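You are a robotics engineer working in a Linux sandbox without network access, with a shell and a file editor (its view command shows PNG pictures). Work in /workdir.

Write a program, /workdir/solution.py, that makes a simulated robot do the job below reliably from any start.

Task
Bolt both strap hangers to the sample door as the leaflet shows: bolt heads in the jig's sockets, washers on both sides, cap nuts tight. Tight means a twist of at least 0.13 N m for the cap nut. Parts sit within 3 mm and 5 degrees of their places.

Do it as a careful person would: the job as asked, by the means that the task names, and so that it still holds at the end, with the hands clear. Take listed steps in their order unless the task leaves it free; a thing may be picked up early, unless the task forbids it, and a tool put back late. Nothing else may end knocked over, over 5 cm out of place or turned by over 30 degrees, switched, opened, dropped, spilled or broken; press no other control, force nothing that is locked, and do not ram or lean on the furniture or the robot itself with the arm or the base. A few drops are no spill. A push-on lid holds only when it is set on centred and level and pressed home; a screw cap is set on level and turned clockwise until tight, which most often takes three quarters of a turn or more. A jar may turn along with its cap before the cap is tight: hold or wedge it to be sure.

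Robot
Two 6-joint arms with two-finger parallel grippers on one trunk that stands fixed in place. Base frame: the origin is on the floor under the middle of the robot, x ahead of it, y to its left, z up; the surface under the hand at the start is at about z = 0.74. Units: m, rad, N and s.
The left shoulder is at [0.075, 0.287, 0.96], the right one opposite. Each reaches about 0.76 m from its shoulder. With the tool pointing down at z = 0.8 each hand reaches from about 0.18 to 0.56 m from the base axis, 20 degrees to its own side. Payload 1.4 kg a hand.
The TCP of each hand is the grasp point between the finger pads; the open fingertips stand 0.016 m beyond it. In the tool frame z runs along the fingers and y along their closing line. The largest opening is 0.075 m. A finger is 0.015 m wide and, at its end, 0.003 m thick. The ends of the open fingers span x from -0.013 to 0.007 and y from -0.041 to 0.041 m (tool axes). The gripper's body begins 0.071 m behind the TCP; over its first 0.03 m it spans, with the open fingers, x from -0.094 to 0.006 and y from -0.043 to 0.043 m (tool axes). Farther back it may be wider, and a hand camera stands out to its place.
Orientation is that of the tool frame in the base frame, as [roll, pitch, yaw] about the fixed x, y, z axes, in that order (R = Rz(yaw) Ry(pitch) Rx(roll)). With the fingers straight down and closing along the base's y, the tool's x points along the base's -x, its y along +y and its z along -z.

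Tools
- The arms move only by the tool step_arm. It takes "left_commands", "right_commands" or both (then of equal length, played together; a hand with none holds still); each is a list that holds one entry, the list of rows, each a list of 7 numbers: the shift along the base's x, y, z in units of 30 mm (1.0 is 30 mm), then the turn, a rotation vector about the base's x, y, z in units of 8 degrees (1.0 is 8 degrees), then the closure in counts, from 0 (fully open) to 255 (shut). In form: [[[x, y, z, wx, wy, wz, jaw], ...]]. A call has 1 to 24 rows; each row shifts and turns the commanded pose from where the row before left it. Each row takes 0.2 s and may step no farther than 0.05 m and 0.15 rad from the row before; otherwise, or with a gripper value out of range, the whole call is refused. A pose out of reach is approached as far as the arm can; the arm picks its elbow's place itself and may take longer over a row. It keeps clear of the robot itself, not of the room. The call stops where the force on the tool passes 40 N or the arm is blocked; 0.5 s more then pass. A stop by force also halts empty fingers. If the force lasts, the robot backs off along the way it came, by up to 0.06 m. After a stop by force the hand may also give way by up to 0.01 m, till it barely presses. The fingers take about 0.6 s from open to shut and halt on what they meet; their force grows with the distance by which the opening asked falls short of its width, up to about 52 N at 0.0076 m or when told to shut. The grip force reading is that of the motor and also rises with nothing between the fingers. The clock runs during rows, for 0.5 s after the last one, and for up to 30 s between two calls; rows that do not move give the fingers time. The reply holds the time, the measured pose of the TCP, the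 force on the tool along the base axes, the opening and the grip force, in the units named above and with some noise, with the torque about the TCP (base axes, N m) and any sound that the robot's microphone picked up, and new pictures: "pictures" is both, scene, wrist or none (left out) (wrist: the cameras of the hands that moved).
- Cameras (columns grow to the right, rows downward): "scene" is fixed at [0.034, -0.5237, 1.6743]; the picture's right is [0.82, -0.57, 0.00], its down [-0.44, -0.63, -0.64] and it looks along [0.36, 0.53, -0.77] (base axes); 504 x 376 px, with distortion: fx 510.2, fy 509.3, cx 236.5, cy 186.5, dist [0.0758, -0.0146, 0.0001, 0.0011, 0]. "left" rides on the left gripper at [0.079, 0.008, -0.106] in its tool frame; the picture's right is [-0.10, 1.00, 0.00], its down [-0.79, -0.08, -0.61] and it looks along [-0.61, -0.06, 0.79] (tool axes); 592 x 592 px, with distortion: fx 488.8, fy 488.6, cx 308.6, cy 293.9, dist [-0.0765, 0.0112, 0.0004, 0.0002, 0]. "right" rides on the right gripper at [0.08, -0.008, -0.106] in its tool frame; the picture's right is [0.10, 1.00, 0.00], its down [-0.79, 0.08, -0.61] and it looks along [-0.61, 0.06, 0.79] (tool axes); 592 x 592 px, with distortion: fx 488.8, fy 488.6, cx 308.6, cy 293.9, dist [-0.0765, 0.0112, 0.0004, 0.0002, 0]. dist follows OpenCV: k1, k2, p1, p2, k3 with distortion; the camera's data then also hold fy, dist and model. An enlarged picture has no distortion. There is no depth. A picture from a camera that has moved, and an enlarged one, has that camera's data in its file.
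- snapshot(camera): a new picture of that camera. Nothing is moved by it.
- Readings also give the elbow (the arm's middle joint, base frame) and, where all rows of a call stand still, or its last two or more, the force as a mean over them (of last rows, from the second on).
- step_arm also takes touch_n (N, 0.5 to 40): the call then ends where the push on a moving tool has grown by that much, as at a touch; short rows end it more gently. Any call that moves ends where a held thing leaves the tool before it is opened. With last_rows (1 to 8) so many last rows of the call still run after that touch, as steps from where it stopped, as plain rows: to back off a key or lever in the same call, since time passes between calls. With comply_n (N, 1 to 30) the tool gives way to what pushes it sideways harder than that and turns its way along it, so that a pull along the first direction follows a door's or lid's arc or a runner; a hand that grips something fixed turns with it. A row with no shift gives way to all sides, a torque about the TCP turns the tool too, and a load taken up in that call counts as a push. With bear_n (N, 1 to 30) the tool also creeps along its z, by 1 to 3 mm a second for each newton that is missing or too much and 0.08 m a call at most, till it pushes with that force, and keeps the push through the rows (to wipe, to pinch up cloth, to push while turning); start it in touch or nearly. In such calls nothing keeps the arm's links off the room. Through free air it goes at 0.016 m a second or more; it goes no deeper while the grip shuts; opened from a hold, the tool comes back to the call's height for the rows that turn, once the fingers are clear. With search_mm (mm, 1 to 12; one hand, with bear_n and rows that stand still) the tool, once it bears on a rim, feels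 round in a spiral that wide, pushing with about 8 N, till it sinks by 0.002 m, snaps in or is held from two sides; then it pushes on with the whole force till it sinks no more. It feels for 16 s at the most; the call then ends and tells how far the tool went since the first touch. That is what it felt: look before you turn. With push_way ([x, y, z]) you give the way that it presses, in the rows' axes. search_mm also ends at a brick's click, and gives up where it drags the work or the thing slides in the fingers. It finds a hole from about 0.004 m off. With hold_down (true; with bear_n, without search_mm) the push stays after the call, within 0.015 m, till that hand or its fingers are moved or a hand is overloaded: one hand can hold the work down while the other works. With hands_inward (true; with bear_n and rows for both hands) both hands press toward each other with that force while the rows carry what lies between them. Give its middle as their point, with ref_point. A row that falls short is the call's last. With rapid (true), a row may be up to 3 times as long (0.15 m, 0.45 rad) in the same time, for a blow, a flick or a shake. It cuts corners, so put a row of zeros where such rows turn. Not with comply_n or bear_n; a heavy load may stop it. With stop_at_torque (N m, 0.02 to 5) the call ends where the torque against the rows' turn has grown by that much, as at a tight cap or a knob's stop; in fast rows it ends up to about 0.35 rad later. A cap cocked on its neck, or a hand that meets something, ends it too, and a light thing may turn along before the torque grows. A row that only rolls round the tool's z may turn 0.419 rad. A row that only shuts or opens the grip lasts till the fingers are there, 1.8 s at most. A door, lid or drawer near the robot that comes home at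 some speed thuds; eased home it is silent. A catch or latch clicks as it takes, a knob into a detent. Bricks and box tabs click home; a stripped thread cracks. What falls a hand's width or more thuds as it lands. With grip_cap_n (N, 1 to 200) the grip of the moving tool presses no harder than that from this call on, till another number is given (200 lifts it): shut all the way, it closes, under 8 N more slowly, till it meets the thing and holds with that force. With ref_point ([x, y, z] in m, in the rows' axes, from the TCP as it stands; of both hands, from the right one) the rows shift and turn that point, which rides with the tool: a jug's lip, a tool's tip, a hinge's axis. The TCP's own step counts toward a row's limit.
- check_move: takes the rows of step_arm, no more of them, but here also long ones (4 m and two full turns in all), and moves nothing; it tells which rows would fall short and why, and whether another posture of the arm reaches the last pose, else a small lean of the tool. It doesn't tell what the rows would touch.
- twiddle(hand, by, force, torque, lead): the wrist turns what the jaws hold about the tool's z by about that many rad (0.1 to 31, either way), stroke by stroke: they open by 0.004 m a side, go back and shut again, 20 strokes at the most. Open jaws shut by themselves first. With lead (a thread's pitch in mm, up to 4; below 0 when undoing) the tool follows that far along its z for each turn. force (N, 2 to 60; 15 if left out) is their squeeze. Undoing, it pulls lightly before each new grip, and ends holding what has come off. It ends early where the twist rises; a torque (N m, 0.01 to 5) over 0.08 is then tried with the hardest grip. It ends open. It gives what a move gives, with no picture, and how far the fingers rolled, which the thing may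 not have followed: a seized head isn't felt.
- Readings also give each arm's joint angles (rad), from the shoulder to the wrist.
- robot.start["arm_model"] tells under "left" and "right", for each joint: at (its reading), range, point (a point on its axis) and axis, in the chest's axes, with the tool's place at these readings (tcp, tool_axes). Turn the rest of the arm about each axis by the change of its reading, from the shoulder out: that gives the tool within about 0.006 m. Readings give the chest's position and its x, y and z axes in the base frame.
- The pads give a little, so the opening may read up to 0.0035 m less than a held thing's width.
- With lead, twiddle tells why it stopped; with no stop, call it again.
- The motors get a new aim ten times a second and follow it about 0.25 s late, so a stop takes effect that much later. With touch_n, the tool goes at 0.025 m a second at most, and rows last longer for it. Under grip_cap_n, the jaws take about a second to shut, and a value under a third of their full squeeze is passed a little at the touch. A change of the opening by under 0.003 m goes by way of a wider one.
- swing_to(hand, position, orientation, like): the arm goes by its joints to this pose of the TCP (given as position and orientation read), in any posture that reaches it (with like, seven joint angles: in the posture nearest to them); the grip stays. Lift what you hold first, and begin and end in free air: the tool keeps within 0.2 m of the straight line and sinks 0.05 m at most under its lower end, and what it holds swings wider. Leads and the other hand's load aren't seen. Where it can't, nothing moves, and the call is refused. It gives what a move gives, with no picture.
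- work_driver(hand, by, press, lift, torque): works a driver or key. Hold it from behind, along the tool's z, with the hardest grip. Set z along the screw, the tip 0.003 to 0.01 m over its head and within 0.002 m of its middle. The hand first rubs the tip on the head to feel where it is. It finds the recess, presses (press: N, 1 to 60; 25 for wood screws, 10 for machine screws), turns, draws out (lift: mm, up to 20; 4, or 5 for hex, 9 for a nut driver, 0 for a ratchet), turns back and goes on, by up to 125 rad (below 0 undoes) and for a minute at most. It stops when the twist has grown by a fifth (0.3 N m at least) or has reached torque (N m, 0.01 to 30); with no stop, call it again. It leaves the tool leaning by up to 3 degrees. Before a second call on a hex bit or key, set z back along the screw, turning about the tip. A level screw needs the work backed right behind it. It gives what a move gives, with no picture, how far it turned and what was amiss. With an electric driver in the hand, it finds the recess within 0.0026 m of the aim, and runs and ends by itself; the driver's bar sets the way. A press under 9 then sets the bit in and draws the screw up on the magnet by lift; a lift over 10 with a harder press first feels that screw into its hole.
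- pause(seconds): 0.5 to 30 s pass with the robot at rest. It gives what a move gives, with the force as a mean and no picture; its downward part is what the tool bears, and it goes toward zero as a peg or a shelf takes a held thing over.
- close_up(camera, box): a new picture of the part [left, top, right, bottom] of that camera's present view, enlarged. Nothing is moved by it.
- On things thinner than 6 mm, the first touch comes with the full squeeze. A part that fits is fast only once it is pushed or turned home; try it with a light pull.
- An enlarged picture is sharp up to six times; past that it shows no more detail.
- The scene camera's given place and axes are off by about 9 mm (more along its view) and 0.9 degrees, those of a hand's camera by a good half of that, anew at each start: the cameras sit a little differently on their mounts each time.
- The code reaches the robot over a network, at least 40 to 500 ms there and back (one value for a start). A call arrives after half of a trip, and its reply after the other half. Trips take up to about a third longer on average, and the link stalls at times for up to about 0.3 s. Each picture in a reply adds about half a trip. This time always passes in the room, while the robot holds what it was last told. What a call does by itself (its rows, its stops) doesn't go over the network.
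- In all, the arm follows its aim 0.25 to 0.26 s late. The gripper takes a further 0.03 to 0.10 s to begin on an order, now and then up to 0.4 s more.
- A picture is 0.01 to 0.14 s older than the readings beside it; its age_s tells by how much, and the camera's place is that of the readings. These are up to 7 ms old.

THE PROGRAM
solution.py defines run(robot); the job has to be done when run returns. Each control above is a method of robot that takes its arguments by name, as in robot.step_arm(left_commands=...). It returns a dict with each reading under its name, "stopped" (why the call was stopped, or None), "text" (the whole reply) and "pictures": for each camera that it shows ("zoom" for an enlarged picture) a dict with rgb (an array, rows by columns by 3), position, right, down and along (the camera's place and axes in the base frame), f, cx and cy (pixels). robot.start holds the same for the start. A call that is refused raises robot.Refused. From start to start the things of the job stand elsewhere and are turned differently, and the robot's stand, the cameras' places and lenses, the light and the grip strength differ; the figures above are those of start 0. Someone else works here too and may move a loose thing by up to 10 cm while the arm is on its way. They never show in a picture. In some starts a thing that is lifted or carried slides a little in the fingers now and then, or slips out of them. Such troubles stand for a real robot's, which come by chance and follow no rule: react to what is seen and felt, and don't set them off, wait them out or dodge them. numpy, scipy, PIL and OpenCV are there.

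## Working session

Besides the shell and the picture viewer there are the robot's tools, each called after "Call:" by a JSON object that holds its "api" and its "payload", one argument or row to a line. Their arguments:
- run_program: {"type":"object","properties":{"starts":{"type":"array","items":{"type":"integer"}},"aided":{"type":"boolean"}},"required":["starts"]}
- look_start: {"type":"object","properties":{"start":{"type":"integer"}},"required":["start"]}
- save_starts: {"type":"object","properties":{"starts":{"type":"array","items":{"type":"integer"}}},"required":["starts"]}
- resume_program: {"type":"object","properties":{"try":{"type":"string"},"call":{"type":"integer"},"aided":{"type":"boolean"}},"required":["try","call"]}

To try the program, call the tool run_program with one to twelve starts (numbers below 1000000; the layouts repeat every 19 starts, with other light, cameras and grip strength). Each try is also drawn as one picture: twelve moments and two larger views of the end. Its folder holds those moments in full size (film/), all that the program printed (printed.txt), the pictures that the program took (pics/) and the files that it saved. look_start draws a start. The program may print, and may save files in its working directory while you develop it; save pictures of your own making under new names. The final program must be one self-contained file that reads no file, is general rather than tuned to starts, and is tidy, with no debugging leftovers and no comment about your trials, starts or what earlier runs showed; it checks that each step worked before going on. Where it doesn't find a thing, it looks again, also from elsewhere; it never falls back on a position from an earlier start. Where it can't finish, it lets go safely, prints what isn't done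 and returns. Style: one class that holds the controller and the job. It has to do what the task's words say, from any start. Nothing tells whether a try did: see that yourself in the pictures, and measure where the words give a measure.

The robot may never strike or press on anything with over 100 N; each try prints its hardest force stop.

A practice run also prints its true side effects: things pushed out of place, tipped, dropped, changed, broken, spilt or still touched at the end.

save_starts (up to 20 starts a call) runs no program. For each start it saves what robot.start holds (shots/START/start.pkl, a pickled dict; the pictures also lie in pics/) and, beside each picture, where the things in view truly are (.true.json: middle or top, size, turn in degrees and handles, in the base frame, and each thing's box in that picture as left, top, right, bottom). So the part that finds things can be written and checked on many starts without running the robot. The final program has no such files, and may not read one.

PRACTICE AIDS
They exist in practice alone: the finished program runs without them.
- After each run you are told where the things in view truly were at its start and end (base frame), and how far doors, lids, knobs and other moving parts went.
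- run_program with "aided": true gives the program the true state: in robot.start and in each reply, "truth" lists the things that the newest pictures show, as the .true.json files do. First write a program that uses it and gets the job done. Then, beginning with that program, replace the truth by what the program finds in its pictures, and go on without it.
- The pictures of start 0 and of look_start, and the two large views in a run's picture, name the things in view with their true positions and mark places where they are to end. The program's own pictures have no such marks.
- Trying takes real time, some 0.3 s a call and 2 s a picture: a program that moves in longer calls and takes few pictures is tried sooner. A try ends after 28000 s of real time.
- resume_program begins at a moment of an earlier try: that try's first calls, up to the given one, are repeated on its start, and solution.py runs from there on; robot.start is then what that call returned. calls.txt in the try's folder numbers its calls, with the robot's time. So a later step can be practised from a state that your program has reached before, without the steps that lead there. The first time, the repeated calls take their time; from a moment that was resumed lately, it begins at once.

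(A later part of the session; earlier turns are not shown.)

```bash
cd /workdir && cat src/d_job.py | sed -n 1,520p
```

```text
    # ------------------------------------------------------------ reaching

    def other(self, arm):
        return self.right if arm is self.left else self.left

    @staticmethod
    def bearing(arm, point):
        return np.arctan2(point[1] - arm.base[1, 3], point[0] - arm.base[0, 3])

    def elbow_at(self, arm, goal):
        """How far the elbow is bent at a goal; 0 where the arm can't get there with room to spare."""
        joints = self.solve(arm, goal, np.array([self.bearing(arm, goal[:3, 3]), 0.8, 1.4, 0.3, 0, 0]))
        miss = difference(goal, self.true_chain(arm, joints)[0])
        return joints[2] if norm(miss) < 0.003 and (np.abs(joints) < HIGHEST - 0.05).all() else 0

    def grip_point(self, part, T=None):
        return apply(self.where(part) if T is None else T, np.array(GRIP_POINTS[part.kind]) * MM)

    def heading(self, arm, part, T):
        """The way in which the hand leans out over a part at T: along a long one, else away from the shoulder."""
        return yaw_of(T) if part.kind in LOADS else self.bearing(arm, T[:3, 3])

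    def lean_for(self, arm, part, T):
        """The least lean with which the arm grips a part at T with its elbow well bent."""
        heading = self.heading(arm, part, T) + 30 * DEG * (part.kind in SIX_SIDED)
        for lean in np.arange(15, 49, 3):
            goal = grip_pose(self.grip_point(part, T), heading, lean * DEG)
            if self.elbow_at(arm, goal) > np.interp(lean, (27, 48), (1.1, 0.575)):
                return lean * DEG
        return np.inf

    def travel(self, arm, goal, height=TRAVEL_Z):
        """Up, across and down to a goal."""
        start = self.tool(arm)
        if norm(difference(goal, start)[:2]) < 25 * MM:
            self.move(arm, goal)
        else:
            self.move(arm, *[raised(T, height - T[2, 3]) for T in (start, goal) if T[2, 3] < height - 5 * MM], goal,
                      pace=0.5 if arm.load[0] else 1)

    def park(self, arm):
        if norm(difference(arm.rest, self.tool(arm))[:3]) > 0.04:
            self.travel(arm, arm.rest)

    # ------------------------------------------------------------ finding

    def survey(self):
        """Finds the jig, the board, the door and the hangers."""
        for arm in (self.left, self.right):
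            self.swing(arm, arm.rest)
        wanted = [(self.board, (0.48, -0.2), 0), (self.jig, (0.55, 0.05), 0), (self.door, (0.46, 0.35), 0),
                  *[(hanger, (0.74, 0.35), np.pi / 2) for hanger in self.hangers]]
        views = [(self.right, 0.29, -0.22, 0), (self.right, 0.40, -0.03, 12), (self.left, 0.36, 0.35, 0),
                 (self.left, 0.50, 0.38, 10), (self.left, 0.42, 0.10, -8)]
        for arm, x, y, yaw in views:
            self.park(self.other(arm))
            self.travel(arm, grip_pose((x, y, VIEW_Z), yaw * DEG, 10 * DEG))
            picture = self.photograph(arm.camera)
            self.take_bearings(picture)
            for thing, centre, heading in wanted:
                if thing.pose is None and norm(np.subtract(centre, (x + 0.15, y))) < 0.15:
                    self.find(picture, thing, centre, 0.18, heading)
        for thing, centre, heading in wanted:
            if thing.pose is None:
                self.seek(thing, np.array(centre), 0.25, heading)
        self.park(self.left)
        self.look(self.overview)

    def view(self, point):
        """Brings a hand to where its camera looks down at a point, and gives that camera."""
        arm = self.left if point[1] > 0.05 else self.right
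        self.park(self.other(arm))
        arm.opening, outward = WIDE_OPEN, self.bearing(arm, point)
        x, y = point[:2] - 0.15 * np.array([np.cos(outward), np.sin(outward)])
        self.travel(arm, grip_pose((np.clip(x, 0.25, 0.48), np.clip(y, -0.4, 0.38), VIEW_Z), outward, 10 * DEG))
        return arm.camera

    def seek(self, thing, centre, radius, yaw, askew=0.0):
        """Looks for a thing around a centre, from as many places as it takes; after a setback, from a new one first."""
        thing.pose = thing.holder = None
        find = self.find_small if thing.kind in SMALL_PARTS else self.find
        thing.searches += askew > 0
        for aside in [*np.roll(ASIDES, min(1 - thing.searches, 0), 0), *2.5 * ASIDES[1:]]:
            picture = self.photograph(self.view(centre[:2] + aside))
            self.take_bearings(picture)
            if find(picture, thing, centre[:2] + aside / 2, radius + norm(aside) / 2, yaw, askew):
                return
        raise LookupError(f"a {thing.kind} is not to be found")

    def shows_at_place(self, part, T):
        """Looks from above for a part that was last at T, over its place: it may be down in it, or have caught."""
        picture = self.photograph(self.view(T[:3, 3]), T[:3, 3], None if part.kind in LOADS else 0.11)
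        self.take_bearings(picture, [part])
        guesses = [partial(self.assume, part, at, spreads, self.jig)
                   for spreads in (spread(1, 0.5, 1, 2), spread(3, 4, 4, 6))
                   for at in (pose(self.seat(part)[:3, 3], T[:3, :3]), T)]
        return self.best_guess(picture, [part], guesses, 40, 0.42) > 0

    def portray(self, arm, part, width):
        middle = apply(self.where(part), part.solids[-1].middle * 0.6)
        return self.photograph(arm.camera, middle, None if part.kind in LOADS else width)

    def inspect(self, arm, part, width=0.075):
        picture = self.portray(arm, part, width)
        self.take_bearings(picture, [part])
        return self.match(picture, [part])

    def measure_flats(self, arm, part):
        """Finds how a six-sided part is turned about its axis."""
        def spin(angle):
            self.assume(part, self.where(part) @ flat(yaw=angle), spread(0.1, 0.05, 0.1, 6), part, part.holder)

        picture = self.photograph(arm.camera, apply(self.where(part), 12 * MM * UP), 0.06)
        self.take_bearings(picture, [part])
        self.best_guess(picture, [part], [partial(spin, a) for a in np.array([0, -12, 12, -24, 24]) * DEG], 25, 0.4)

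    def stand_by(self, arm, part):
        """Brings the other hand to where its camera sees a part's place from the side."""
        helper = self.other(arm)
        helper.opening = WIDE_OPEN
        if part is self.door:
            point, heading, lean = (-0.065, helper.side * 0.21, 0.10), 55 * DEG, 28 * DEG
        else:
            point, heading, lean = (-0.06, helper.side * 0.13, 0.13), 65 * DEG, 25 * DEG
        goal = self.jig.pose @ grip_pose(point, arm.side * heading, lean)
        if norm(difference(goal, self.tool(helper))[:3]) > 0.02:
            self.travel(helper, goal)
            self.look(helper.camera)
        self.watcher = helper

    def watch(self, part):
        """Looks at a part from the side, if a hand stands by for that, and tells whether it shows."""
        if not self.watcher:
            return False
        if part is self.door:
            seen = self.look(self.watcher.camera, part)
            return self.look(self.overview, part, at=apply(self.jig.pose, BOLT_TIP * UP), width=0.33) or seen
        fingers = part.holder.fingers if part.holder else []
        return self.look(self.watcher.camera, part, *fingers, at=self.grip_point(part),
                         width=0.22 if part.kind in LOADS else 0.11)

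    # ------------------------------------------------------------ handling

    def approach(self, arm, part, heading, lean):
        """Brings the open jaws down around a part; for one that lies low, until they touch down."""
        def grip(height=0.0):
            point = self.grip_point(part) + 5 * MM * (part.pose[:3, 2] - UP) + lies_flat * 2.5 * MM * UP
            return advanced(grip_pose(point, heading, lean), -height * self.sinking(arm, point))

        if lean == np.inf:
            raise LookupError(f"a {part.kind} lies out of reach")
        lies_flat = part.kind == "washer" and part.on_board is None
        low = lies_flat or self.fallen(part)
        self.note("PICK", arm.name, part.kind, part.pose[:3, 3] / MM, round(heading / DEG), round(lean / DEG))  # DEV
        arm.opening, arm.stiction, self.watcher = GRIP_WIDTHS[part.kind] + 16 * MM, 0.7 * arm.stiction, None
        self.park(self.other(arm))
        self.travel(arm, raised(grip(), 40 * MM))
        self.doubt(part, spread(0.5, 0.05, 0.1, 0))
        if not self.inspect(arm, part, 0.14):
            raise RuntimeError(f"a {part.kind} is not where it was")
        if part.kind == "nut" and not low:
            self.measure_flats(arm, part)
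            heading += wrap(yaw_of(part.pose) - heading, 60 * DEG)
        self.move(arm, grip(8 * MM))
        for _ in range(3):
            if not self.inspect(arm, part):
                raise RuntimeError(f"a {part.kind} is not where it was")
            if not self.trim(arm, np.eye(4), grip(7 * MM), spread(1, 3.5, 2, 2)):
                break
        self.lower(arm, self.tool(arm)[2, 3] - grip()[2, 3] + low * 2 * MM)
        if not low:
            self.trim(arm, np.eye(4), grip(), spread(1.5, 2, 3, 3), 4)

    def lift(self, arm, part):
        """Shuts the jaws on a part and lifts it."""
        self.set_jaws(arm, GRIP_WIDTHS[part.kind] - (12 if part.kind in LOADS else 5) * MM, rows=5)
        self.assume(part, part.pose, spread(0.7, 0.15, 1.5, 2), part, arm)
        part.pose[1, 3] -= self.grip_point(part, part.pose)[1]
        arm.held, part.on_board = part, None
        self.check_hold(arm)
        self.move(arm, raised(self.tool(arm), 30 * MM), pace=0.25)
        self.check_hold(arm)

    def pick(self, arm, part, T):
        """Picks a part up, with a lean that also serves at T."""
        at = part.pose
        lean = max(self.lean_for(arm, part, at), self.lean_for(arm, part, T) + (part.kind in LOADS) * at[2, 0])
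        self.approach(arm, part, self.heading(arm, part, at), lean)
        self.lift(arm, part)
        if part.kind == "bolt":
            self.measure_flats(arm, part)

    def fallen(self, part):
        return tilt_of(self.where(part)) > 45 * DEG

    def stand_up(self, part):
        """Stands a fallen bolt or nut up, or else turns it so that a hand can reach over it to its foot."""
        foot = np.arctan2(-part.pose[1, 2], -part.pose[0, 2])
        for heading, lean in ((foot, 45 * DEG), (foot + np.pi, 35 * DEG)):
            goal = grip_pose(self.grip_point(part), heading, lean)
            arm = max(self.left, self.right, key=lambda hand: self.elbow_at(hand, goal))
            if self.elbow_at(arm, goal) > 0.6:
                self.park(arm)
                self.approach(arm, part, heading, lean)
                self.lift(arm, part)
                self.lay_down(arm)
                return
        raise LookupError(f"a {part.kind} lies out of reach")

    def grips(self, arm):
        return bool(arm.held) and arm.gap > GRIP_WIDTHS[arm.held.kind] - 4 * MM

    def shows_held(self, arm, width):
        """Sees where the held part is; it may have slid in the fingers."""
        part = arm.held
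        picture = self.portray(arm, part, width)
        self.take_bearings(picture)
        slides = [partial(self.doubt, part, spreads, pose(self.grip_point(part, np.eye(4))))
                  for spreads in (spread(0.05, 0.15, 0.2, 0.1), spread(0.3, 2, 1.5, 0.5), spread(0.7, 5, 4, 2))]
        seen = self.best_guess(picture, [part], slides[:1], 25, 0.68) or self.best_guess(picture, [part], slides, 60, 0.4)
        seen = self.watch(part) or seen
        weight, centre = LOADS.get(part.kind, NO_LOAD)
        arm.load = weight, apply(part.pose, centre)
        return seen

    def check_hold(self, arm, width=0.075):
        if not self.grips(arm):
            raise RuntimeError(f"a {arm.held.kind} is not in the hand")
        if not self.shows_held(arm, width):
            raise RuntimeError(f"a {arm.held.kind} does not show in the hand")

    def carry(self, arm, T, height=TRAVEL_Z, watched=False):
        self.travel(arm, T @ inverse(arm.held.pose), height)
        if watched:
            self.stand_by(arm, arm.held)
        self.check_hold(arm, 0.16)

    def facing(self, arm, T, period=None):
        """The turn of T about its z, by whole periods if given, that has the holding hand point outward."""
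        off = wrap(self.bearing(arm, T[:3, 3]) - heading_of(T @ inverse(arm.held.pose)))
        return off - wrap(off, period) if period else off

    def lower_to(self, arm, height):
        self.lower(arm, self.where(arm.held)[2, 3] - height)

    def let_go(self, arm, T, spreads, like=None):
        """Opens the hand, lifts it clear, and tells whether the part has settled at T."""
        part, arm.load = arm.held, NO_LOAD
        if part.kind in LOADS:
            self.set_jaws(arm, arm.opening)
        self.set_jaws(arm, GRIP_WIDTHS[part.kind] + 14 * MM, rows=5)
        self.assume(part, T, spreads, like)
        arm.held = None
        self.move(arm, raised(self.tool(arm), 25 * MM), pace=0.4)
        T0 = inverse(self.where(self.jig)) @ T  # DEV
        seen = [self.inspect(arm, part, 0.09), self.watch(part)]
        self.note("RESULT", part.kind, seen, difference(inverse(self.where(self.jig)) @ self.where(part), T0) / spread(1, 1, 1, 1))  # DEV
        return any(seen)

    def lay_by(self, part):
        return self.jig.pose @ LARGE_LAY_BYS.get(part.kind, LAY_BY)

    def lay_down(self, arm):
        """Sets the held part down on a free place on the bench, as upright as the hand can get it."""
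        part, self.watcher = arm.held, None
        T = self.lay_by(part)
        self.park(self.other(arm))
        if part.kind not in LOADS:
            T = T @ flat(yaw=self.facing(arm, T))
        lean = lean_of(T @ inverse(part.pose))
        upright = 0 < lean < 70 * DEG
        if not upright:
            self.park(arm)
            hand = grip_pose(UP, self.bearing(arm, T[:3, 3]) - arm.side * np.pi / 2, (35 if lean > 0 else -42) * DEG)
            T = pose(T[:3, 3], (hand @ part.pose)[:3, :3])
            T = raised(T, -(part.solids[0].corners @ T[2, :3]).min())
        self.travel(arm, raised(T, 12 * MM) @ inverse(part.pose), 0.89 if part is self.door else TRAVEL_Z)
        self.shows_held(arm, 0.16)
        self.trim(arm, part.pose, raised(T, 10 * MM), spread(8, 6, 2, 10), 4)
        self.lower_to(arm, T[2, 3] - 2 * MM)
        T = shifted(T, difference(self.where(part), T)[:3] * (1, 1, 0))
        if not (self.let_go(arm, T, spread(2.5, 0.1, 0.2, 3)) and upright) or part.kind in LOADS:
            self.seek(part, T[:3, 3], 0.06, yaw_of(T))

    def take(self, arm, part, T):
        """Gets a part into a hand, by way of the other one where it lies too far off."""
        for _ in range(3):
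            if self.fallen(part):
                self.stand_up(part)
        if self.fallen(part):
            raise RuntimeError(f"a {part.kind} does not stay upright")
        leans = [self.lean_for(hand, part, part.pose) for hand in (arm, self.other(arm))]
        if leans[0] > max(37 * DEG, leans[1]) and part is not self.door:
            self.pick(self.other(arm), part, self.lay_by(part))
            self.lay_down(self.other(arm))
        self.pick(arm, part, T)

    def fetch(self, hanger):
        """Pinches a far hanger's strap from the side, which reaches farther, and drags it near on its wheel."""
        def pinch(at, back=0.0):
            return at @ flat(y=back) @ pose(rotation=(20 * DEG, 0, 0)) @ SIDEWAYS

        def spot():
            return flat(*apply(self.where(hanger), (50 * MM, edge, 2.2 * MM)), heading + np.pi / 2)

        def sighted(back):
            if not self.look(arm.camera, hanger):
                raise RuntimeError("a hanger is not where it was")
            return pinch(raised(spot(), -2.5 * MM), back)

        arm, at = self.left, self.where(hanger)
        outward, across = self.bearing(arm, self.grip_point(hanger)), yaw_of(at) - np.pi / 2
        heading = across + np.clip(np.clip(across, outward, outward + 20 * DEG) - across, -25 * DEG, 25 * DEG)
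        for edge in np.array([-5, -1, 3, 6]) * MM:
            if self.elbow_at(arm, pinch(spot())) > 0.8:
                break
        if not self.elbow_at(arm, pinch(spot())):
            raise LookupError("a hanger lies out of reach")
        self.note("FETCH", at[:3, 3] / MM, round(across / DEG), round(heading / DEG), edge / MM, self.elbow_at(arm, pinch(spot())))  # DEV
        arm.opening, self.watcher = 24 * MM, None
        self.park(self.right)
        self.travel(arm, raised(pinch(spot(), 50 * MM), 20 * MM))
        for back, tolerance, tries in ((34 * MM, spread(3, 1.5, 2, 2), 8), (0.0, spread(4, 2, 3, 3), 3)):
            self.move(arm, sighted(back), pace=0.3)
            self.trim(arm, np.eye(4), sighted(back), tolerance, tries)
        start = spot()
        end = flat(0.54, 0.35, start[2, 3], 70 * DEG)
        laid = end @ inverse(start) @ self.where(hanger)
        self.attach(hanger, arm, inverse(start @ SIDEWAYS) @ self.where(hanger), spread(3, 0.5, 1.5, 4))
        arm.load = LOADS["hanger"][0] / 2, np.zeros(3)
        self.set_jaws(arm, 0, rows=8)
        if arm.gap < 3 * MM:
            raise RuntimeError("a hanger is not in the hand")
        self.photograph(arm.camera)  # DEV
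        self.move(arm, *[pinch(at @ pose(13 * MM * UP, (0, 5 * DEG, 0))) for at in (start, end)], pace=0.35)
        self.photograph(arm.camera)  # DEV
        self.move(arm, pinch(raised(end, 6 * MM)), pace=0.3)
        arm.load = NO_LOAD
        self.set_jaws(arm, 14 * MM)
        arm.opening = 22 * MM
        self.assume(hanger, laid, spread(8, 0.3, 0.5, 6))
        self.move(arm, pinch(end))
        self.photograph(arm.camera)  # DEV
        self.move(arm, pinch(end, 45 * MM), raised(pinch(end, 50 * MM), 40 * MM), pace=0.4)
        self.seek(hanger, laid[:3, 3], 0.05, yaw_of(laid))
        self.note("LAID", difference(self.where(hanger), laid) / spread(1, 1, 1, 1))  # DEV

    # ------------------------------------------------------------ fitting

    def seat(self, part, height=None, yaw=0.0):
        """A part's place in the jig, or a pose at another height over it."""
        return self.jig.pose @ flat(*part.place[:2, 3], part.place[2, 3] if height is None else height, yaw)

    def bolt_for(self, part):
        return min((t for t in self.things if t.kind == "bolt"), key=lambda t: norm((t.place - part.place)[:2, 3]))

    def on_bolt(self, part, height, yaw=0.0):
        """A level pose for a washer or nut on its bolt, which may lean a little."""
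        point = apply(self.where(self.bolt_for(part)), (height - SOCKET_FLOOR) * UP)
        return pose(point, self.seat(part, yaw=yaw)[:3, :3])

    def in_place(self, part):
        place = self.on_bolt(part, part.place[2, 3]) if part.kind in ("washer", "nut") else self.seat(part)
        off = difference(self.where(part), place)
        askew = norm(off[3:]) if part.kind in LOADS else tilt_of(self.where(part))
        return not part.holder and norm(off[:3]) < 3 * MM and askew < 5 * DEG

    def line_up(self, arm, target, tolerance, clearance=5 * MM):
        """Brings the held part to just over a target, a function that gives the part's pose there."""
        def hover(height):
            return advanced(target(), -height * self.sinking(arm, target()[:3, 3]))

        part = arm.held
        self.move(arm, hover(clearance + MM) @ inverse(part.pose), pace=0.5)
        for count in range(8):
            self.check_hold(arm)
            if not self.trim(arm, part.pose, hover(clearance), tolerance * (1 + 0.2 * count), 6):
                return
        raise RuntimeError(f"a {part.kind} can't be lined up")

    def thread_on(self, arm, target, tolerance, depth):
        """Lowers the held part through the target until it has gone in; where it catches, tries anew."""
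        for _ in range(5):
            self.line_up(arm, target, tolerance)
            self.lower_to(arm, target()[2, 3] - depth - 2.5 * MM)
            self.check_hold(arm)
            T = self.where(arm.held)
            self.note("sunk", difference(T, target()) / spread(1, 1, 1, 1))  # DEV
            height = T[2, 3] - target()[2, 3]
            if height < -depth:
                return
            if not self.watcher:
                # One camera tells distance poorly; the height at which the part caught tells it better.
                sight = T[:3, 3] - self.where(arm.camera)[:3, 3]
                shift = -sight / sight[2] * np.clip(0.7 * height, -MM, MM)
                arm.held.pose = inverse(self.tool(arm)) @ shifted(T, shift)
        raise RuntimeError(f"a {arm.held.kind} does not go into its place")

    def set_down(self, arm, tolerance):
        """Lowers a part that is on the bolts to its place, in steps whose arcs stay near the plumb line."""
        part, pushes = arm.held, 0
        for _ in range(7):
            T, corners = self.where(part), part.solids[0].corners
            height = T[2, 3] - self.seat(part)[2, 3]
            room = (apply(T, corners) - apply(self.seat(part), corners))[:, 2].min()
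            self.note("room", room / MM, difference(T, self.seat(part)) / spread(1, 1, 1, 1))  # DEV
            if room < (1.5 + 3 * pushes) * MM:
                return
            last = room < 8 * MM
            pushes += last
            step = room + 2 * MM if last else np.clip(room - 5 * MM, 5 * MM, 12 * MM)
            ahead = room if last else step / 2
            goal = advanced(raised(self.seat(part), height - ahead), -ahead * self.sinking(arm, T[:3, 3]))
            self.trim(arm, part.pose, goal, tolerance, 3)
            self.lower_to(arm, T[2, 3] - step)
            self.check_hold(arm)
        raise RuntimeError(f"a {part.kind} does not go down on its bolts")

    def leave(self, arm, T, spreads, like):
        kind = arm.held.kind
        if not self.let_go(arm, T, spreads, like):
            raise RuntimeError(f"a {kind} does not show in its place")

    def fit_bolt(self, arm, bolt):
        self.take(arm, bolt, self.seat(bolt))
        yaw = self.facing(arm, self.seat(bolt), 60 * DEG)
        self.carry(arm, self.seat(bolt, SOCKET_RIM + 25 * MM, yaw))
        self.thread_on(arm, partial(self.seat, bolt, SOCKET_RIM - 0.5 * MM, yaw), spread(0.6, 2, 2, 2), 1.8 * MM)
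        self.leave(arm, self.seat(bolt, yaw=yaw), spread(0.3, 0.1, 0.2, 3), self.jig)

    def fit_washer(self, arm, washer):
        self.take(arm, washer, self.on_bolt(washer, BOLT_TIP))
        yaw = self.facing(arm, self.seat(washer))
        self.carry(arm, self.on_bolt(washer, BOLT_TIP + 25 * MM, yaw), watched=washer.place[2, 3] > DOOR_TOP)
        self.thread_on(arm, partial(self.on_bolt, washer, BOLT_TIP - 1.2 * MM, yaw), spread(0.5, 2, 4, 10), 1.5 * MM)
        self.leave(arm, self.on_bolt(washer, washer.place[2, 3], yaw), spread(0.7, 0.3, 1, 0), self.bolt_for(washer))

    def unsettle_bolts(self):
        for thing in self.things:
            if thing.kind == "bolt":
                self.doubt(thing, spread(0.1, 0.05, 0.6, 0))

    def fit_door(self, arm, door):
        self.take(arm, door, self.seat(door, BOLT_TIP))
        self.stand_by(arm, door)
        self.carry(arm, self.seat(door, BOLT_TIP + 22 * MM), 0.89)
        self.thread_on(arm, partial(self.seat, door, BOLT_TIP - 11 * MM), spread(0.9, 2.5, 1.2, 0.4), 4 * MM)
        self.set_down(arm, spread(1.2, 4, 1.5, 0.5))
        self.unsettle_bolts()
        self.leave(arm, self.seat(door), spread(1, 0.5, 0.3, 0.5), self.jig)

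    def fit_hanger(self, arm, hanger):
        leans = [self.lean_for(hand, hanger, hanger.pose) for hand in (self.left, self.right)]
        if min(leans) > 37 * DEG and hanger.pose[2, 3] < TABLE_Z + 30 * MM:
            self.fetch(hanger)
        self.take(arm, hanger, self.seat(hanger, BOLT_TIP))
        self.carry(arm, self.seat(hanger, BOLT_TIP + 30 * MM), watched=True)
        self.thread_on(arm, partial(self.seat, hanger, BOLT_TIP - 1.2 * MM), spread(0.7, 2, 2, 0.8), 3 * MM)
        self.set_down(arm, spread(1.5, 4, 3, 2))
        self.unsettle_bolts()
        self.leave(arm, self.seat(hanger), spread(1, 0.5, 0.3, 1), self.jig)

    def fit_nut(self, arm, nut):
        if nut.run is None:
            self.take(arm, nut, self.on_bolt(nut, BOLT_TIP))
            yaw = self.facing(arm, self.seat(nut)) + 30 * DEG
            self.carry(arm, self.on_bolt(nut, BOLT_TIP + 25 * MM, yaw), watched=True)
            self.start_nut(arm, nut, partial(self.on_bolt, nut, BOLT_TIP - 0.3 * MM, yaw))
        else:
            self.approach(arm, nut, self.heading(arm, nut, nut.pose), self.lean_for(arm, nut, nut.pose))
            self.stand_by(arm, nut)
        self.screw_down(arm, nut)
        self.move(arm, raised(self.tool(arm), 40 * MM), pace=0.4)
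        self.doubt(nut, spread(0.3, 1, 0.2, 5))
        self.inspect(arm, nut, 0.1)
        self.watch(nut)
        self.note("RESULT nut", difference(self.where(nut), self.seat(nut))[:3] / MM)  # DEV

    def start_nut(self, arm, nut, target):
        """Sets the held nut on its bolt and turns it, until a light pull no longer lifts it off."""
        for _ in range(5):
            self.line_up(arm, target, spread(0.45, 2, 3, 10), 4 * MM)
            self.lower_to(arm, target()[2, 3] - 2.5 * MM)
            self.check_hold(arm)
            self.note("sunk", difference(self.where(nut), target()) / spread(1, 1, 1, 1))  # DEV
            nut.run, grip = 0.0, inverse(nut.pose)
            self.follow(arm, [target() @ flat(z=-2 * MM, yaw=-60 * DEG * share) @ grip for share in eased(12)])
            self.lower(arm, -6 * MM)
            self.check_hold(arm)
            self.note("pulled", difference(self.where(nut), target()) / spread(1, 1, 1, 1))  # DEV
            if self.where(nut)[2, 3] < target()[2, 3] + 3 * MM:
                return
            nut.run = None
        raise RuntimeError("a nut does not take the thread")

    def twist(self, arm, nut, grip, angle, rate, opening, **options):
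        """Turns the hand about a nut's axis, at a rate for each row; tells whether it was stopped."""
        shares = eased(int(abs(angle) / rate) + 1)
        reply = self.follow(arm, [nut.pose @ flat(yaw=angle * share) @ grip for share in shares], opening, **options)
        self.track(arm, nut, grip)
        if angle < 0: self.note("STROKE", "%.2f" % (nut.run / PITCH * 6), reply[arm.name + "_torque"], reply[arm.name + "_wrist_force"], "gap %.1f" % (arm.gap / MM), reply["stopped"], difference(self.tool(arm), nut.pose @ grip)[:3] / MM)  # DEV
        return bool(reply["stopped"])

    @staticmethod
    def on_flats(arm):
        return 14.5 * MM < arm.gap < 18.7 * MM

    def track(self, arm, nut, grip):
        """Turns a nut's pose as the hand has turned, and down its thread if the jaws held it."""
        turned = yaw_of(inverse(nut.pose) @ self.tool(arm) @ inverse(grip))
        run = -turned * PITCH / (2 * np.pi) * self.on_flats(arm)
        sunk = min(run, max(nut.pose[2, 3] - self.seat(nut)[2, 3], 0))
        self.assume(nut, nut.pose @ flat(z=-sunk, yaw=turned), spread(0.1, 0.1, 0, 0), nut)
        nut.run += run
        if arm.gap < 14.5 * MM:
            raise RuntimeError("a nut is not on its bolt")

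    def screw_down(self, arm, nut):
        """Turns a nut down, a sixth of a turn with each stroke, until it is tight."""
        def stroke():
```

```bash
cd /workdir && sed -n 518,660p src/d_job.py; cat src/dev.py
```

```text
    def screw_down(self, arm, nut):
        """Turns a nut down, a sixth of a turn with each stroke, until it is tight."""
        def stroke():
            return wrap(yaw_of(nut.pose) - self.bearing(arm, nut.pose[:3, 3])) + 30 * DEG

        grip = grip_pose((-1.5 * MM, 0, 2.5 * MM), 0, lean_of(self.tool(arm)))
        yaw, height = heading_of(self.tool(arm)) - yaw_of(self.jig.pose), BOLT_TIP - 0.5 * MM - min(nut.run, FREE_RUN)
        self.assume(nut, self.on_bolt(nut, height, yaw), spread(0.3, 0.3, 0.2, 0), self.bolt_for(nut))
        arm.held, stiff = None, False
        for count in range(60):
            seated = stiff or nut.run > FREE_RUN
            unsure = seated or count % 6 == 0 or not self.on_flats(arm)
            if stroke() < 25 * DEG:
                self.twist(arm, nut, grip, 60 * DEG, 11 * DEG, 32 * MM)
            if unsure:
                self.inspect(arm, nut, 0.1)
                self.watch(nut)
                self.note("NUT", count, difference(self.where(nut), self.seat(nut))[:3] / MM)  # DEV
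            if seated:
                if self.tighten(arm, nut, grip, stroke()):
                    return
            elif self.twist(arm, nut, grip, -stroke(), (7 if count < 3 else 11) * DEG, 13 * MM, stop_at_torque=0.2):
                stiff = True
                self.set_jaws(arm, 32 * MM)
                self.swing(arm, arm.aim)
        raise RuntimeError("a nut does not get tight")

    def tighten(self, arm, nut, grip, stroke):
        """Turns a nut on in small steps with the hardest grip, lets go, and tells whether it is tight."""
        self.trim(arm, np.eye(4), nut.pose @ grip, spread(1, 1.2, 2, 2), 4)
        self.set_jaws(arm, 0, rows=5)
        least, twists = arm.gap, [0.0]
        for angle in np.arange(3 * DEG, stroke, 3 * DEG):
            reply = self.follow(arm, [nut.pose @ flat(yaw=short - angle) @ grip for short in (1.5 * DEG, 0)])
            twists.append(reply[arm.name + "_torque"][2] * self.on_flats(arm))
            least = min(least, arm.gap)
            self.note("TIGHT %.0f" % (angle / DEG), "turned %.1f" % (yaw_of(inverse(nut.pose) @ self.tool(arm) @ inverse(grip)) / DEG), reply[arm.name + "_torque"], reply[arm.name + "_wrist_force"], "gap %.1f" % (arm.gap / MM))  # DEV
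            if min(twists[-2:]) > TIGHT or arm.gap > least + 0.8 * MM:
                break
        self.track(arm, nut, grip)
        self.set_jaws(arm, 32 * MM)
        return max(twists) > TIGHT

    # ------------------------------------------------------------ the job

    def get_clear(self):
        """Draws both hands back from whatever they touch; one that holds no loose part opens first."""
        self.watcher = None
        for arm in (self.left, self.right):
            if not self.grips(arm) or arm.held.run is not None:
                arm.held, arm.load = None, NO_LOAD
                self.set_jaws(arm, max(arm.opening, min(arm.gap + 16 * MM, WIDE_OPEN)))
            tool = self.tool(arm)
            if tool[2, 3] < TRAVEL_Z:
                back = tool if arm.held else tool @ flat(z=-40 * MM)
                self.move(arm, back, raised(back, max(TRAVEL_Z - back[2, 3], 0)), pace=0.4)
            self.swing(arm, arm.aim)

    def empty_hands(self):
        """Gets both hands clear and lays down what they hold; tells whether they held anything."""
        self.get_clear()
        holders = [arm for arm in (self.left, self.right) if arm.held]
        for arm in holders:
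            self.lay_down(arm)
        return bool(holders)

    def regain(self, part):
        """Finds a part again after a setback, with both hands empty."""
        T = part.last = part.last if part.pose is None else self.where(part)
        if self.empty_hands():
            return
        part.pose = part.holder = None
        if norm(difference(T, self.seat(part))[:2]) < 15 * MM and self.shows_at_place(part, T):
            return
        board = self.board.pose
        if part.on_board is not None and not self.look(self.view(board[:3, 3]), self.board):
            self.seek(self.board, board[:3, 3], 0.13, yaw_of(board))
        else:
            part.on_board = part.run = None
            self.seek(part, T[:3, 3], 0.15, yaw_of(T), 2)

    def persist(self, arm, part):
        """Fits a part, and starts over from wherever a setback has left it."""
        fit = {"bolt": self.fit_bolt, "washer": self.fit_washer, "door": self.fit_door,
               "hanger": self.fit_hanger, "nut": self.fit_nut}[part.kind]
        for attempt in range(7):
            try:
                if attempt:
                    self.regain(part)
                if part.kind == "nut" or not self.in_place(part):
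                    fit(arm, part)
                if not self.in_place(part):
                    raise RuntimeError(f"a {part.kind} is not in its place")
                part.fitted = True
                return
            except self.setbacks as setback:
                print(f"Setback: {setback}.")
                self.note("SETBACK", setback)  # DEV
        raise LookupError(f"a {part.kind} could not be fitted")

    def assign(self, kind, place):
        """The arm for a place, and the part for it: the left arm gets the small parts nearest to it."""
        arm = self.right if place[1, 3] < 0 else self.left
        parts = sorted((t for t in self.things if t.kind == kind and t.place is None),
                       key=lambda part: norm((part.pose - self.left.base)[:2, 3]))
        part = parts[0 if arm is self.left or kind in LOADS else -1]
        part.place = place
        return arm, part

    def review(self):
        """Looks once more at the parts that hold the others down."""
        self.watcher = None
        parts = [thing for thing in self.things if thing.kind in ("door", "hanger", "nut")]
        for part in sorted(parts, key=lambda thing: -thing.place[1, 3]):
            part.fitted = self.shows_at_place(part, part.pose) and self.in_place(part)
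            self.note("REVIEW", part.kind, part.fitted, difference(self.where(part), self.seat(part)) / spread(1, 1, 1, 1))  # DEV

    def work(self):
        try:
            self.survey()
            for kind, places in STEPS:
                for place in places:
                    self.persist(*self.assign(kind, place))
            self.review()
        except (LookupError, *self.setbacks) as obstacle:
            print(f"Stopped: {obstacle}.")
            self.note("GAVE UP", traceback.format_exc())  # DEV
        for retreat in (self.empty_hands, partial(self.park, self.left), partial(self.park, self.right)):
            try:
                retreat()
            except (LookupError, *self.setbacks) as obstacle:
                print(f"While drawing back: {obstacle}.")
        missing = Counter(thing.kind for thing in self.things if thing.kind in GRIP_WIDTHS and not thing.fitted)
        if missing:
            print("Not fitted: " + ", ".join(f"{count} x {kind}" for kind, count in missing.items()) + ".")
        else:
            print("Both hangers are bolted on, and all four nuts are tight.")


def run(robot):
    HangerJob(robot).work()
import os, pickle, time, traceback
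cv2.setNumThreads(1)
np.set_printoptions(precision=2, suppress=True, linewidth=200)
try:
    import threadpoolctl; threadpoolctl.threadpool_limits(1)
except Exception:
    pass


def overlay(picture, drawn, s=1.5):
    im = cv2.resize((255 * (np.clip(picture.rgb, 0, 255) / 255) ** 0.65).astype(np.uint8)[:, :, ::-1], None, fx=s, fy=s, interpolation=cv2.INTER_CUBIC)
    for marks, weights in drawn:
        for p, w in zip(marks.pixels, weights):
            cv2.circle(im, tuple(np.round(((p + .5) * s - .5) * 16).astype(int).tolist()), 22, (0, 255, 0) if w > .5 else (0, 0, 255), -1, cv2.LINE_AA, 4)
    return im if picture.camera.holder is None else im[::-1, ::-1]


class Dev(HangerJob):
    quiet = False

    def __init__(self, robot):
        self.calls, self.clock, self.moves, self.shown, self.truth = 0, 0.0, [], None, []
        os.makedirs('ov', exist_ok=True); self.usual = set()
        super().__init__(robot)
        for c in (self.left.camera, self.right.camera, self.overview): c.lens.rgb = None

    def note(self, *a):
        with open('log.txt', 'a') as f:
            print('%d %.0fs' % (self.calls, self.clock), *a, file=f)

    def __getstate__(self):
        return {k: v for k, v in vars(self).items() if k not in ('robot', 'moves', 'shown', 'reply', 'setbacks') and not callable(v)}

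    def checkpoint(self, name):
        pickle.dump(self.__getstate__(), open('ck_%s.pkl' % name, 'wb')); self.note('CHECKPOINT', name)
        pickle.dump(self.moves, open('moves.pkl', 'wb'))

    def flush(self):
        if self.shown is not None:
            p = self.shown
            drawn = []
            sc = self.scene(p.camera, [t for t in self.things if t.solids and t.pose is not None and (t.holder is None or t.holder is p.camera.holder or t.kind not in ('finger',))])
            m = outline(p, sc)
            if len(m.owner):
                o, st = edge_candidates(p, m, 4)
                drawn = [(m, ((np.abs(o) < np.maximum(1.5, 0.2 * m.scale)[:, None]) & (st > .3)).any(1))]
            cv2.imwrite('ov/%04d.jpg' % p.number, overlay(p, drawn))
            self.note('  pic', p.number, p.camera.kind, 'f%.0f' % p.focal[0], ' '.join(p.results))
            self.shown = None

    def photograph(self, camera, point=None, width=None):
        self.flush()
        p = super().photograph(camera, point, width)
        self.calls += 1
        p.number, p.results = self.calls, []
        rgb, p.rgb = p.rgb, cv2.imencode('.png', np.clip(p.rgb + .5, 0, 255).astype(np.uint8))[1]
        pickle.dump((self.__getstate__(), p), open('ov/%04d.pkl' % p.number, 'wb'))
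        p.rgb = rgb
        self.shown = p
        return p

    def match(self, picture, group, *a, **k):
        before = inverse(self.where(picture.camera)) @ self.where(group[0]) if group else None
        picture.weights = np.zeros(1)
        share = super().match(picture, group, *a, **k)
        text = '%s:%.2f' % (group[0].kind if group else '-', picture.weights.mean())
        if len(group) == 1 and share:
            text += str(difference(inverse(self.where(picture.camera)) @ self.where(group[0]), before)[:3].round(4) / MM).replace(' ', ',').replace(',,', ',')
        if not share:
            text += '(no)'
        picture.results.append(text)
        return share

    def play(self, arm, aims, openings=None, steps=None, **options):
        self.flush()
        before = arm.joints
        self.calls += (len(aims) + 23) // 24
        kind = traceback.extract_stack(limit=2)[0].name
        try:
            reply = super().play(arm, aims, openings, steps, **options)
        except RuntimeError:
            self.note('TEXT', kind, len(aims), (aims[-1] - arm.joints) / MRAD, self.reply['text'].replace('\n', ' | ')[:1500])
            raise
        self.clock = reply['clock']
        self.moves.append(dict(call=self.calls, arm=arm.name, kind=kind, before=before, aims=np.array(aims), after=arm.joints, load=arm.load,
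                               path=np.array(self.last_path) if kind == 'follow' else None, turns=getattr(self, 'turns', None), gap=arm.gap,
                               force=reply[arm.name + '_wrist_force'], torque=reply[arm.name + '_torque'], grip=reply[arm.name + '_finger_force']))
        extra = [l for l in reply['text'].split('\n') if not l.startswith(('clock', 'left', 'right', 'chest')) and l not in self.usual]
        if self.calls < 5: self.usual.update(extra)
        if kind == 'follow':
            self.note('  move', arm.name, len(aims), 'miss mrad', (arm.joints - self.last_path[-1]) / MRAD, 'mm', difference(chain(arm.base, arm.joints)[0], chain(arm.base, self.last_path[-1])[0])[:3] / MM, *extra)
        elif kind == 'pulse':
            self.note('  pulse', np.round(self.turns / MRAD, 1), '->', np.round((arm.joints - before) / MRAD, 1), *extra)
        else:
            self.note(' ', kind, np.round((arm.joints - before) / MRAD, 1), 'gap %.1f' % (arm.gap / MM), 'grip', reply[arm.name + '_finger_force'], *extra)
        return reply

    def swing(self, arm, goal):
        self.flush(); self.calls += 1
        r = super().swing(arm, goal)
        self.note('swing', arm.name, difference(chain(arm.base, arm.joints)[0], goal) / MM, r['stopped'])
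        return r

    def pulse(self, arm, turns):
        self.turns = turns
        super().pulse(arm, turns)

    def trim(self, arm, on_tool, goal, tolerance, *a, **k):
        first = difference(goal, self.tool(arm) @ on_tool) / spread(1, 1, 1, 1)
        n = super().trim(arm, on_tool, goal, tolerance, *a, **k)
        self.note(' trim', n, np.round(first, 1), '->', np.round(difference(goal, self.tool(arm) @ on_tool) / spread(1, 1, 1, 1), 1))
        return n

    def lower(self, arm, depth, *a, **k):
        z = self.tool(arm)[2, 3]
        super().lower(arm, depth, *a, **k)
        self.note(' lower %.1f got %.1f' % (depth / MM, (z - self.tool(arm)[2, 3]) / MM))

    def lift(self, arm, part, *a, **k):
        super().lift(arm, part, *a, **k)
        self.note(' in hand', part.pose[:3, 3] / MM, 'tilt %.1f' % (tilt_of(self.where(part)) / DEG), 'tip', apply(inverse(part.pose), FINGERTIP) / MM)

    def assign(self, kind, place):
        step = next(i for i, (k, ps) in enumerate(STEPS) if any(p is place for p in ps))
        if step and place is STEPS[step][1][0]: self.checkpoint('step%d' % (step - 1))
        return super().assign(kind, place)

    def seek(self, thing, *a, **k):
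        super().seek(thing, *a, **k)
        self.note('FOUND', thing.kind, thing.pose[:3, 3] / MM, 'tilt %.0f' % (tilt_of(thing.pose) / DEG))

    def report(self):
        for t in [self.jig, self.board, self.door, *self.hangers]:
            self.note(t.kind, None if t.pose is None else (self.where(t)[:3, 3] / MM, round(yaw_of(self.where(t)) / DEG, 1)))
        for arm in (self.left, self.right):
            self.note(arm.name, 'offset', arm.errors[OFFSET] / MRAD, 'sag', arm.errors[SAG] / MRAD, 'base', arm.errors[BASE] / MM, 'mount', difference(arm.camera.pose, arm.camera.mount) / MM)


def run(robot):
    start = int(os.getcwd().rstrip('/').split('start')[-1].split('_')[0])
    job = Dev(robot)
    t0 = time.time()
    space = dict(globals())
    exec(open('/workdir/src/scenario.py').read(), space)
    try:
        space['scenario'](job, start)
    except Exception:
        job.note('FAILED', traceback.format_exc()); print(traceback.format_exc()[-100:])
    job.flush(); job.report(); job.checkpoint('end')
    print('calls', job.calls, 'clock', job.clock, 'real %.0f' % (time.time() - t0), 'cpu %.0f' % time.process_time())
```

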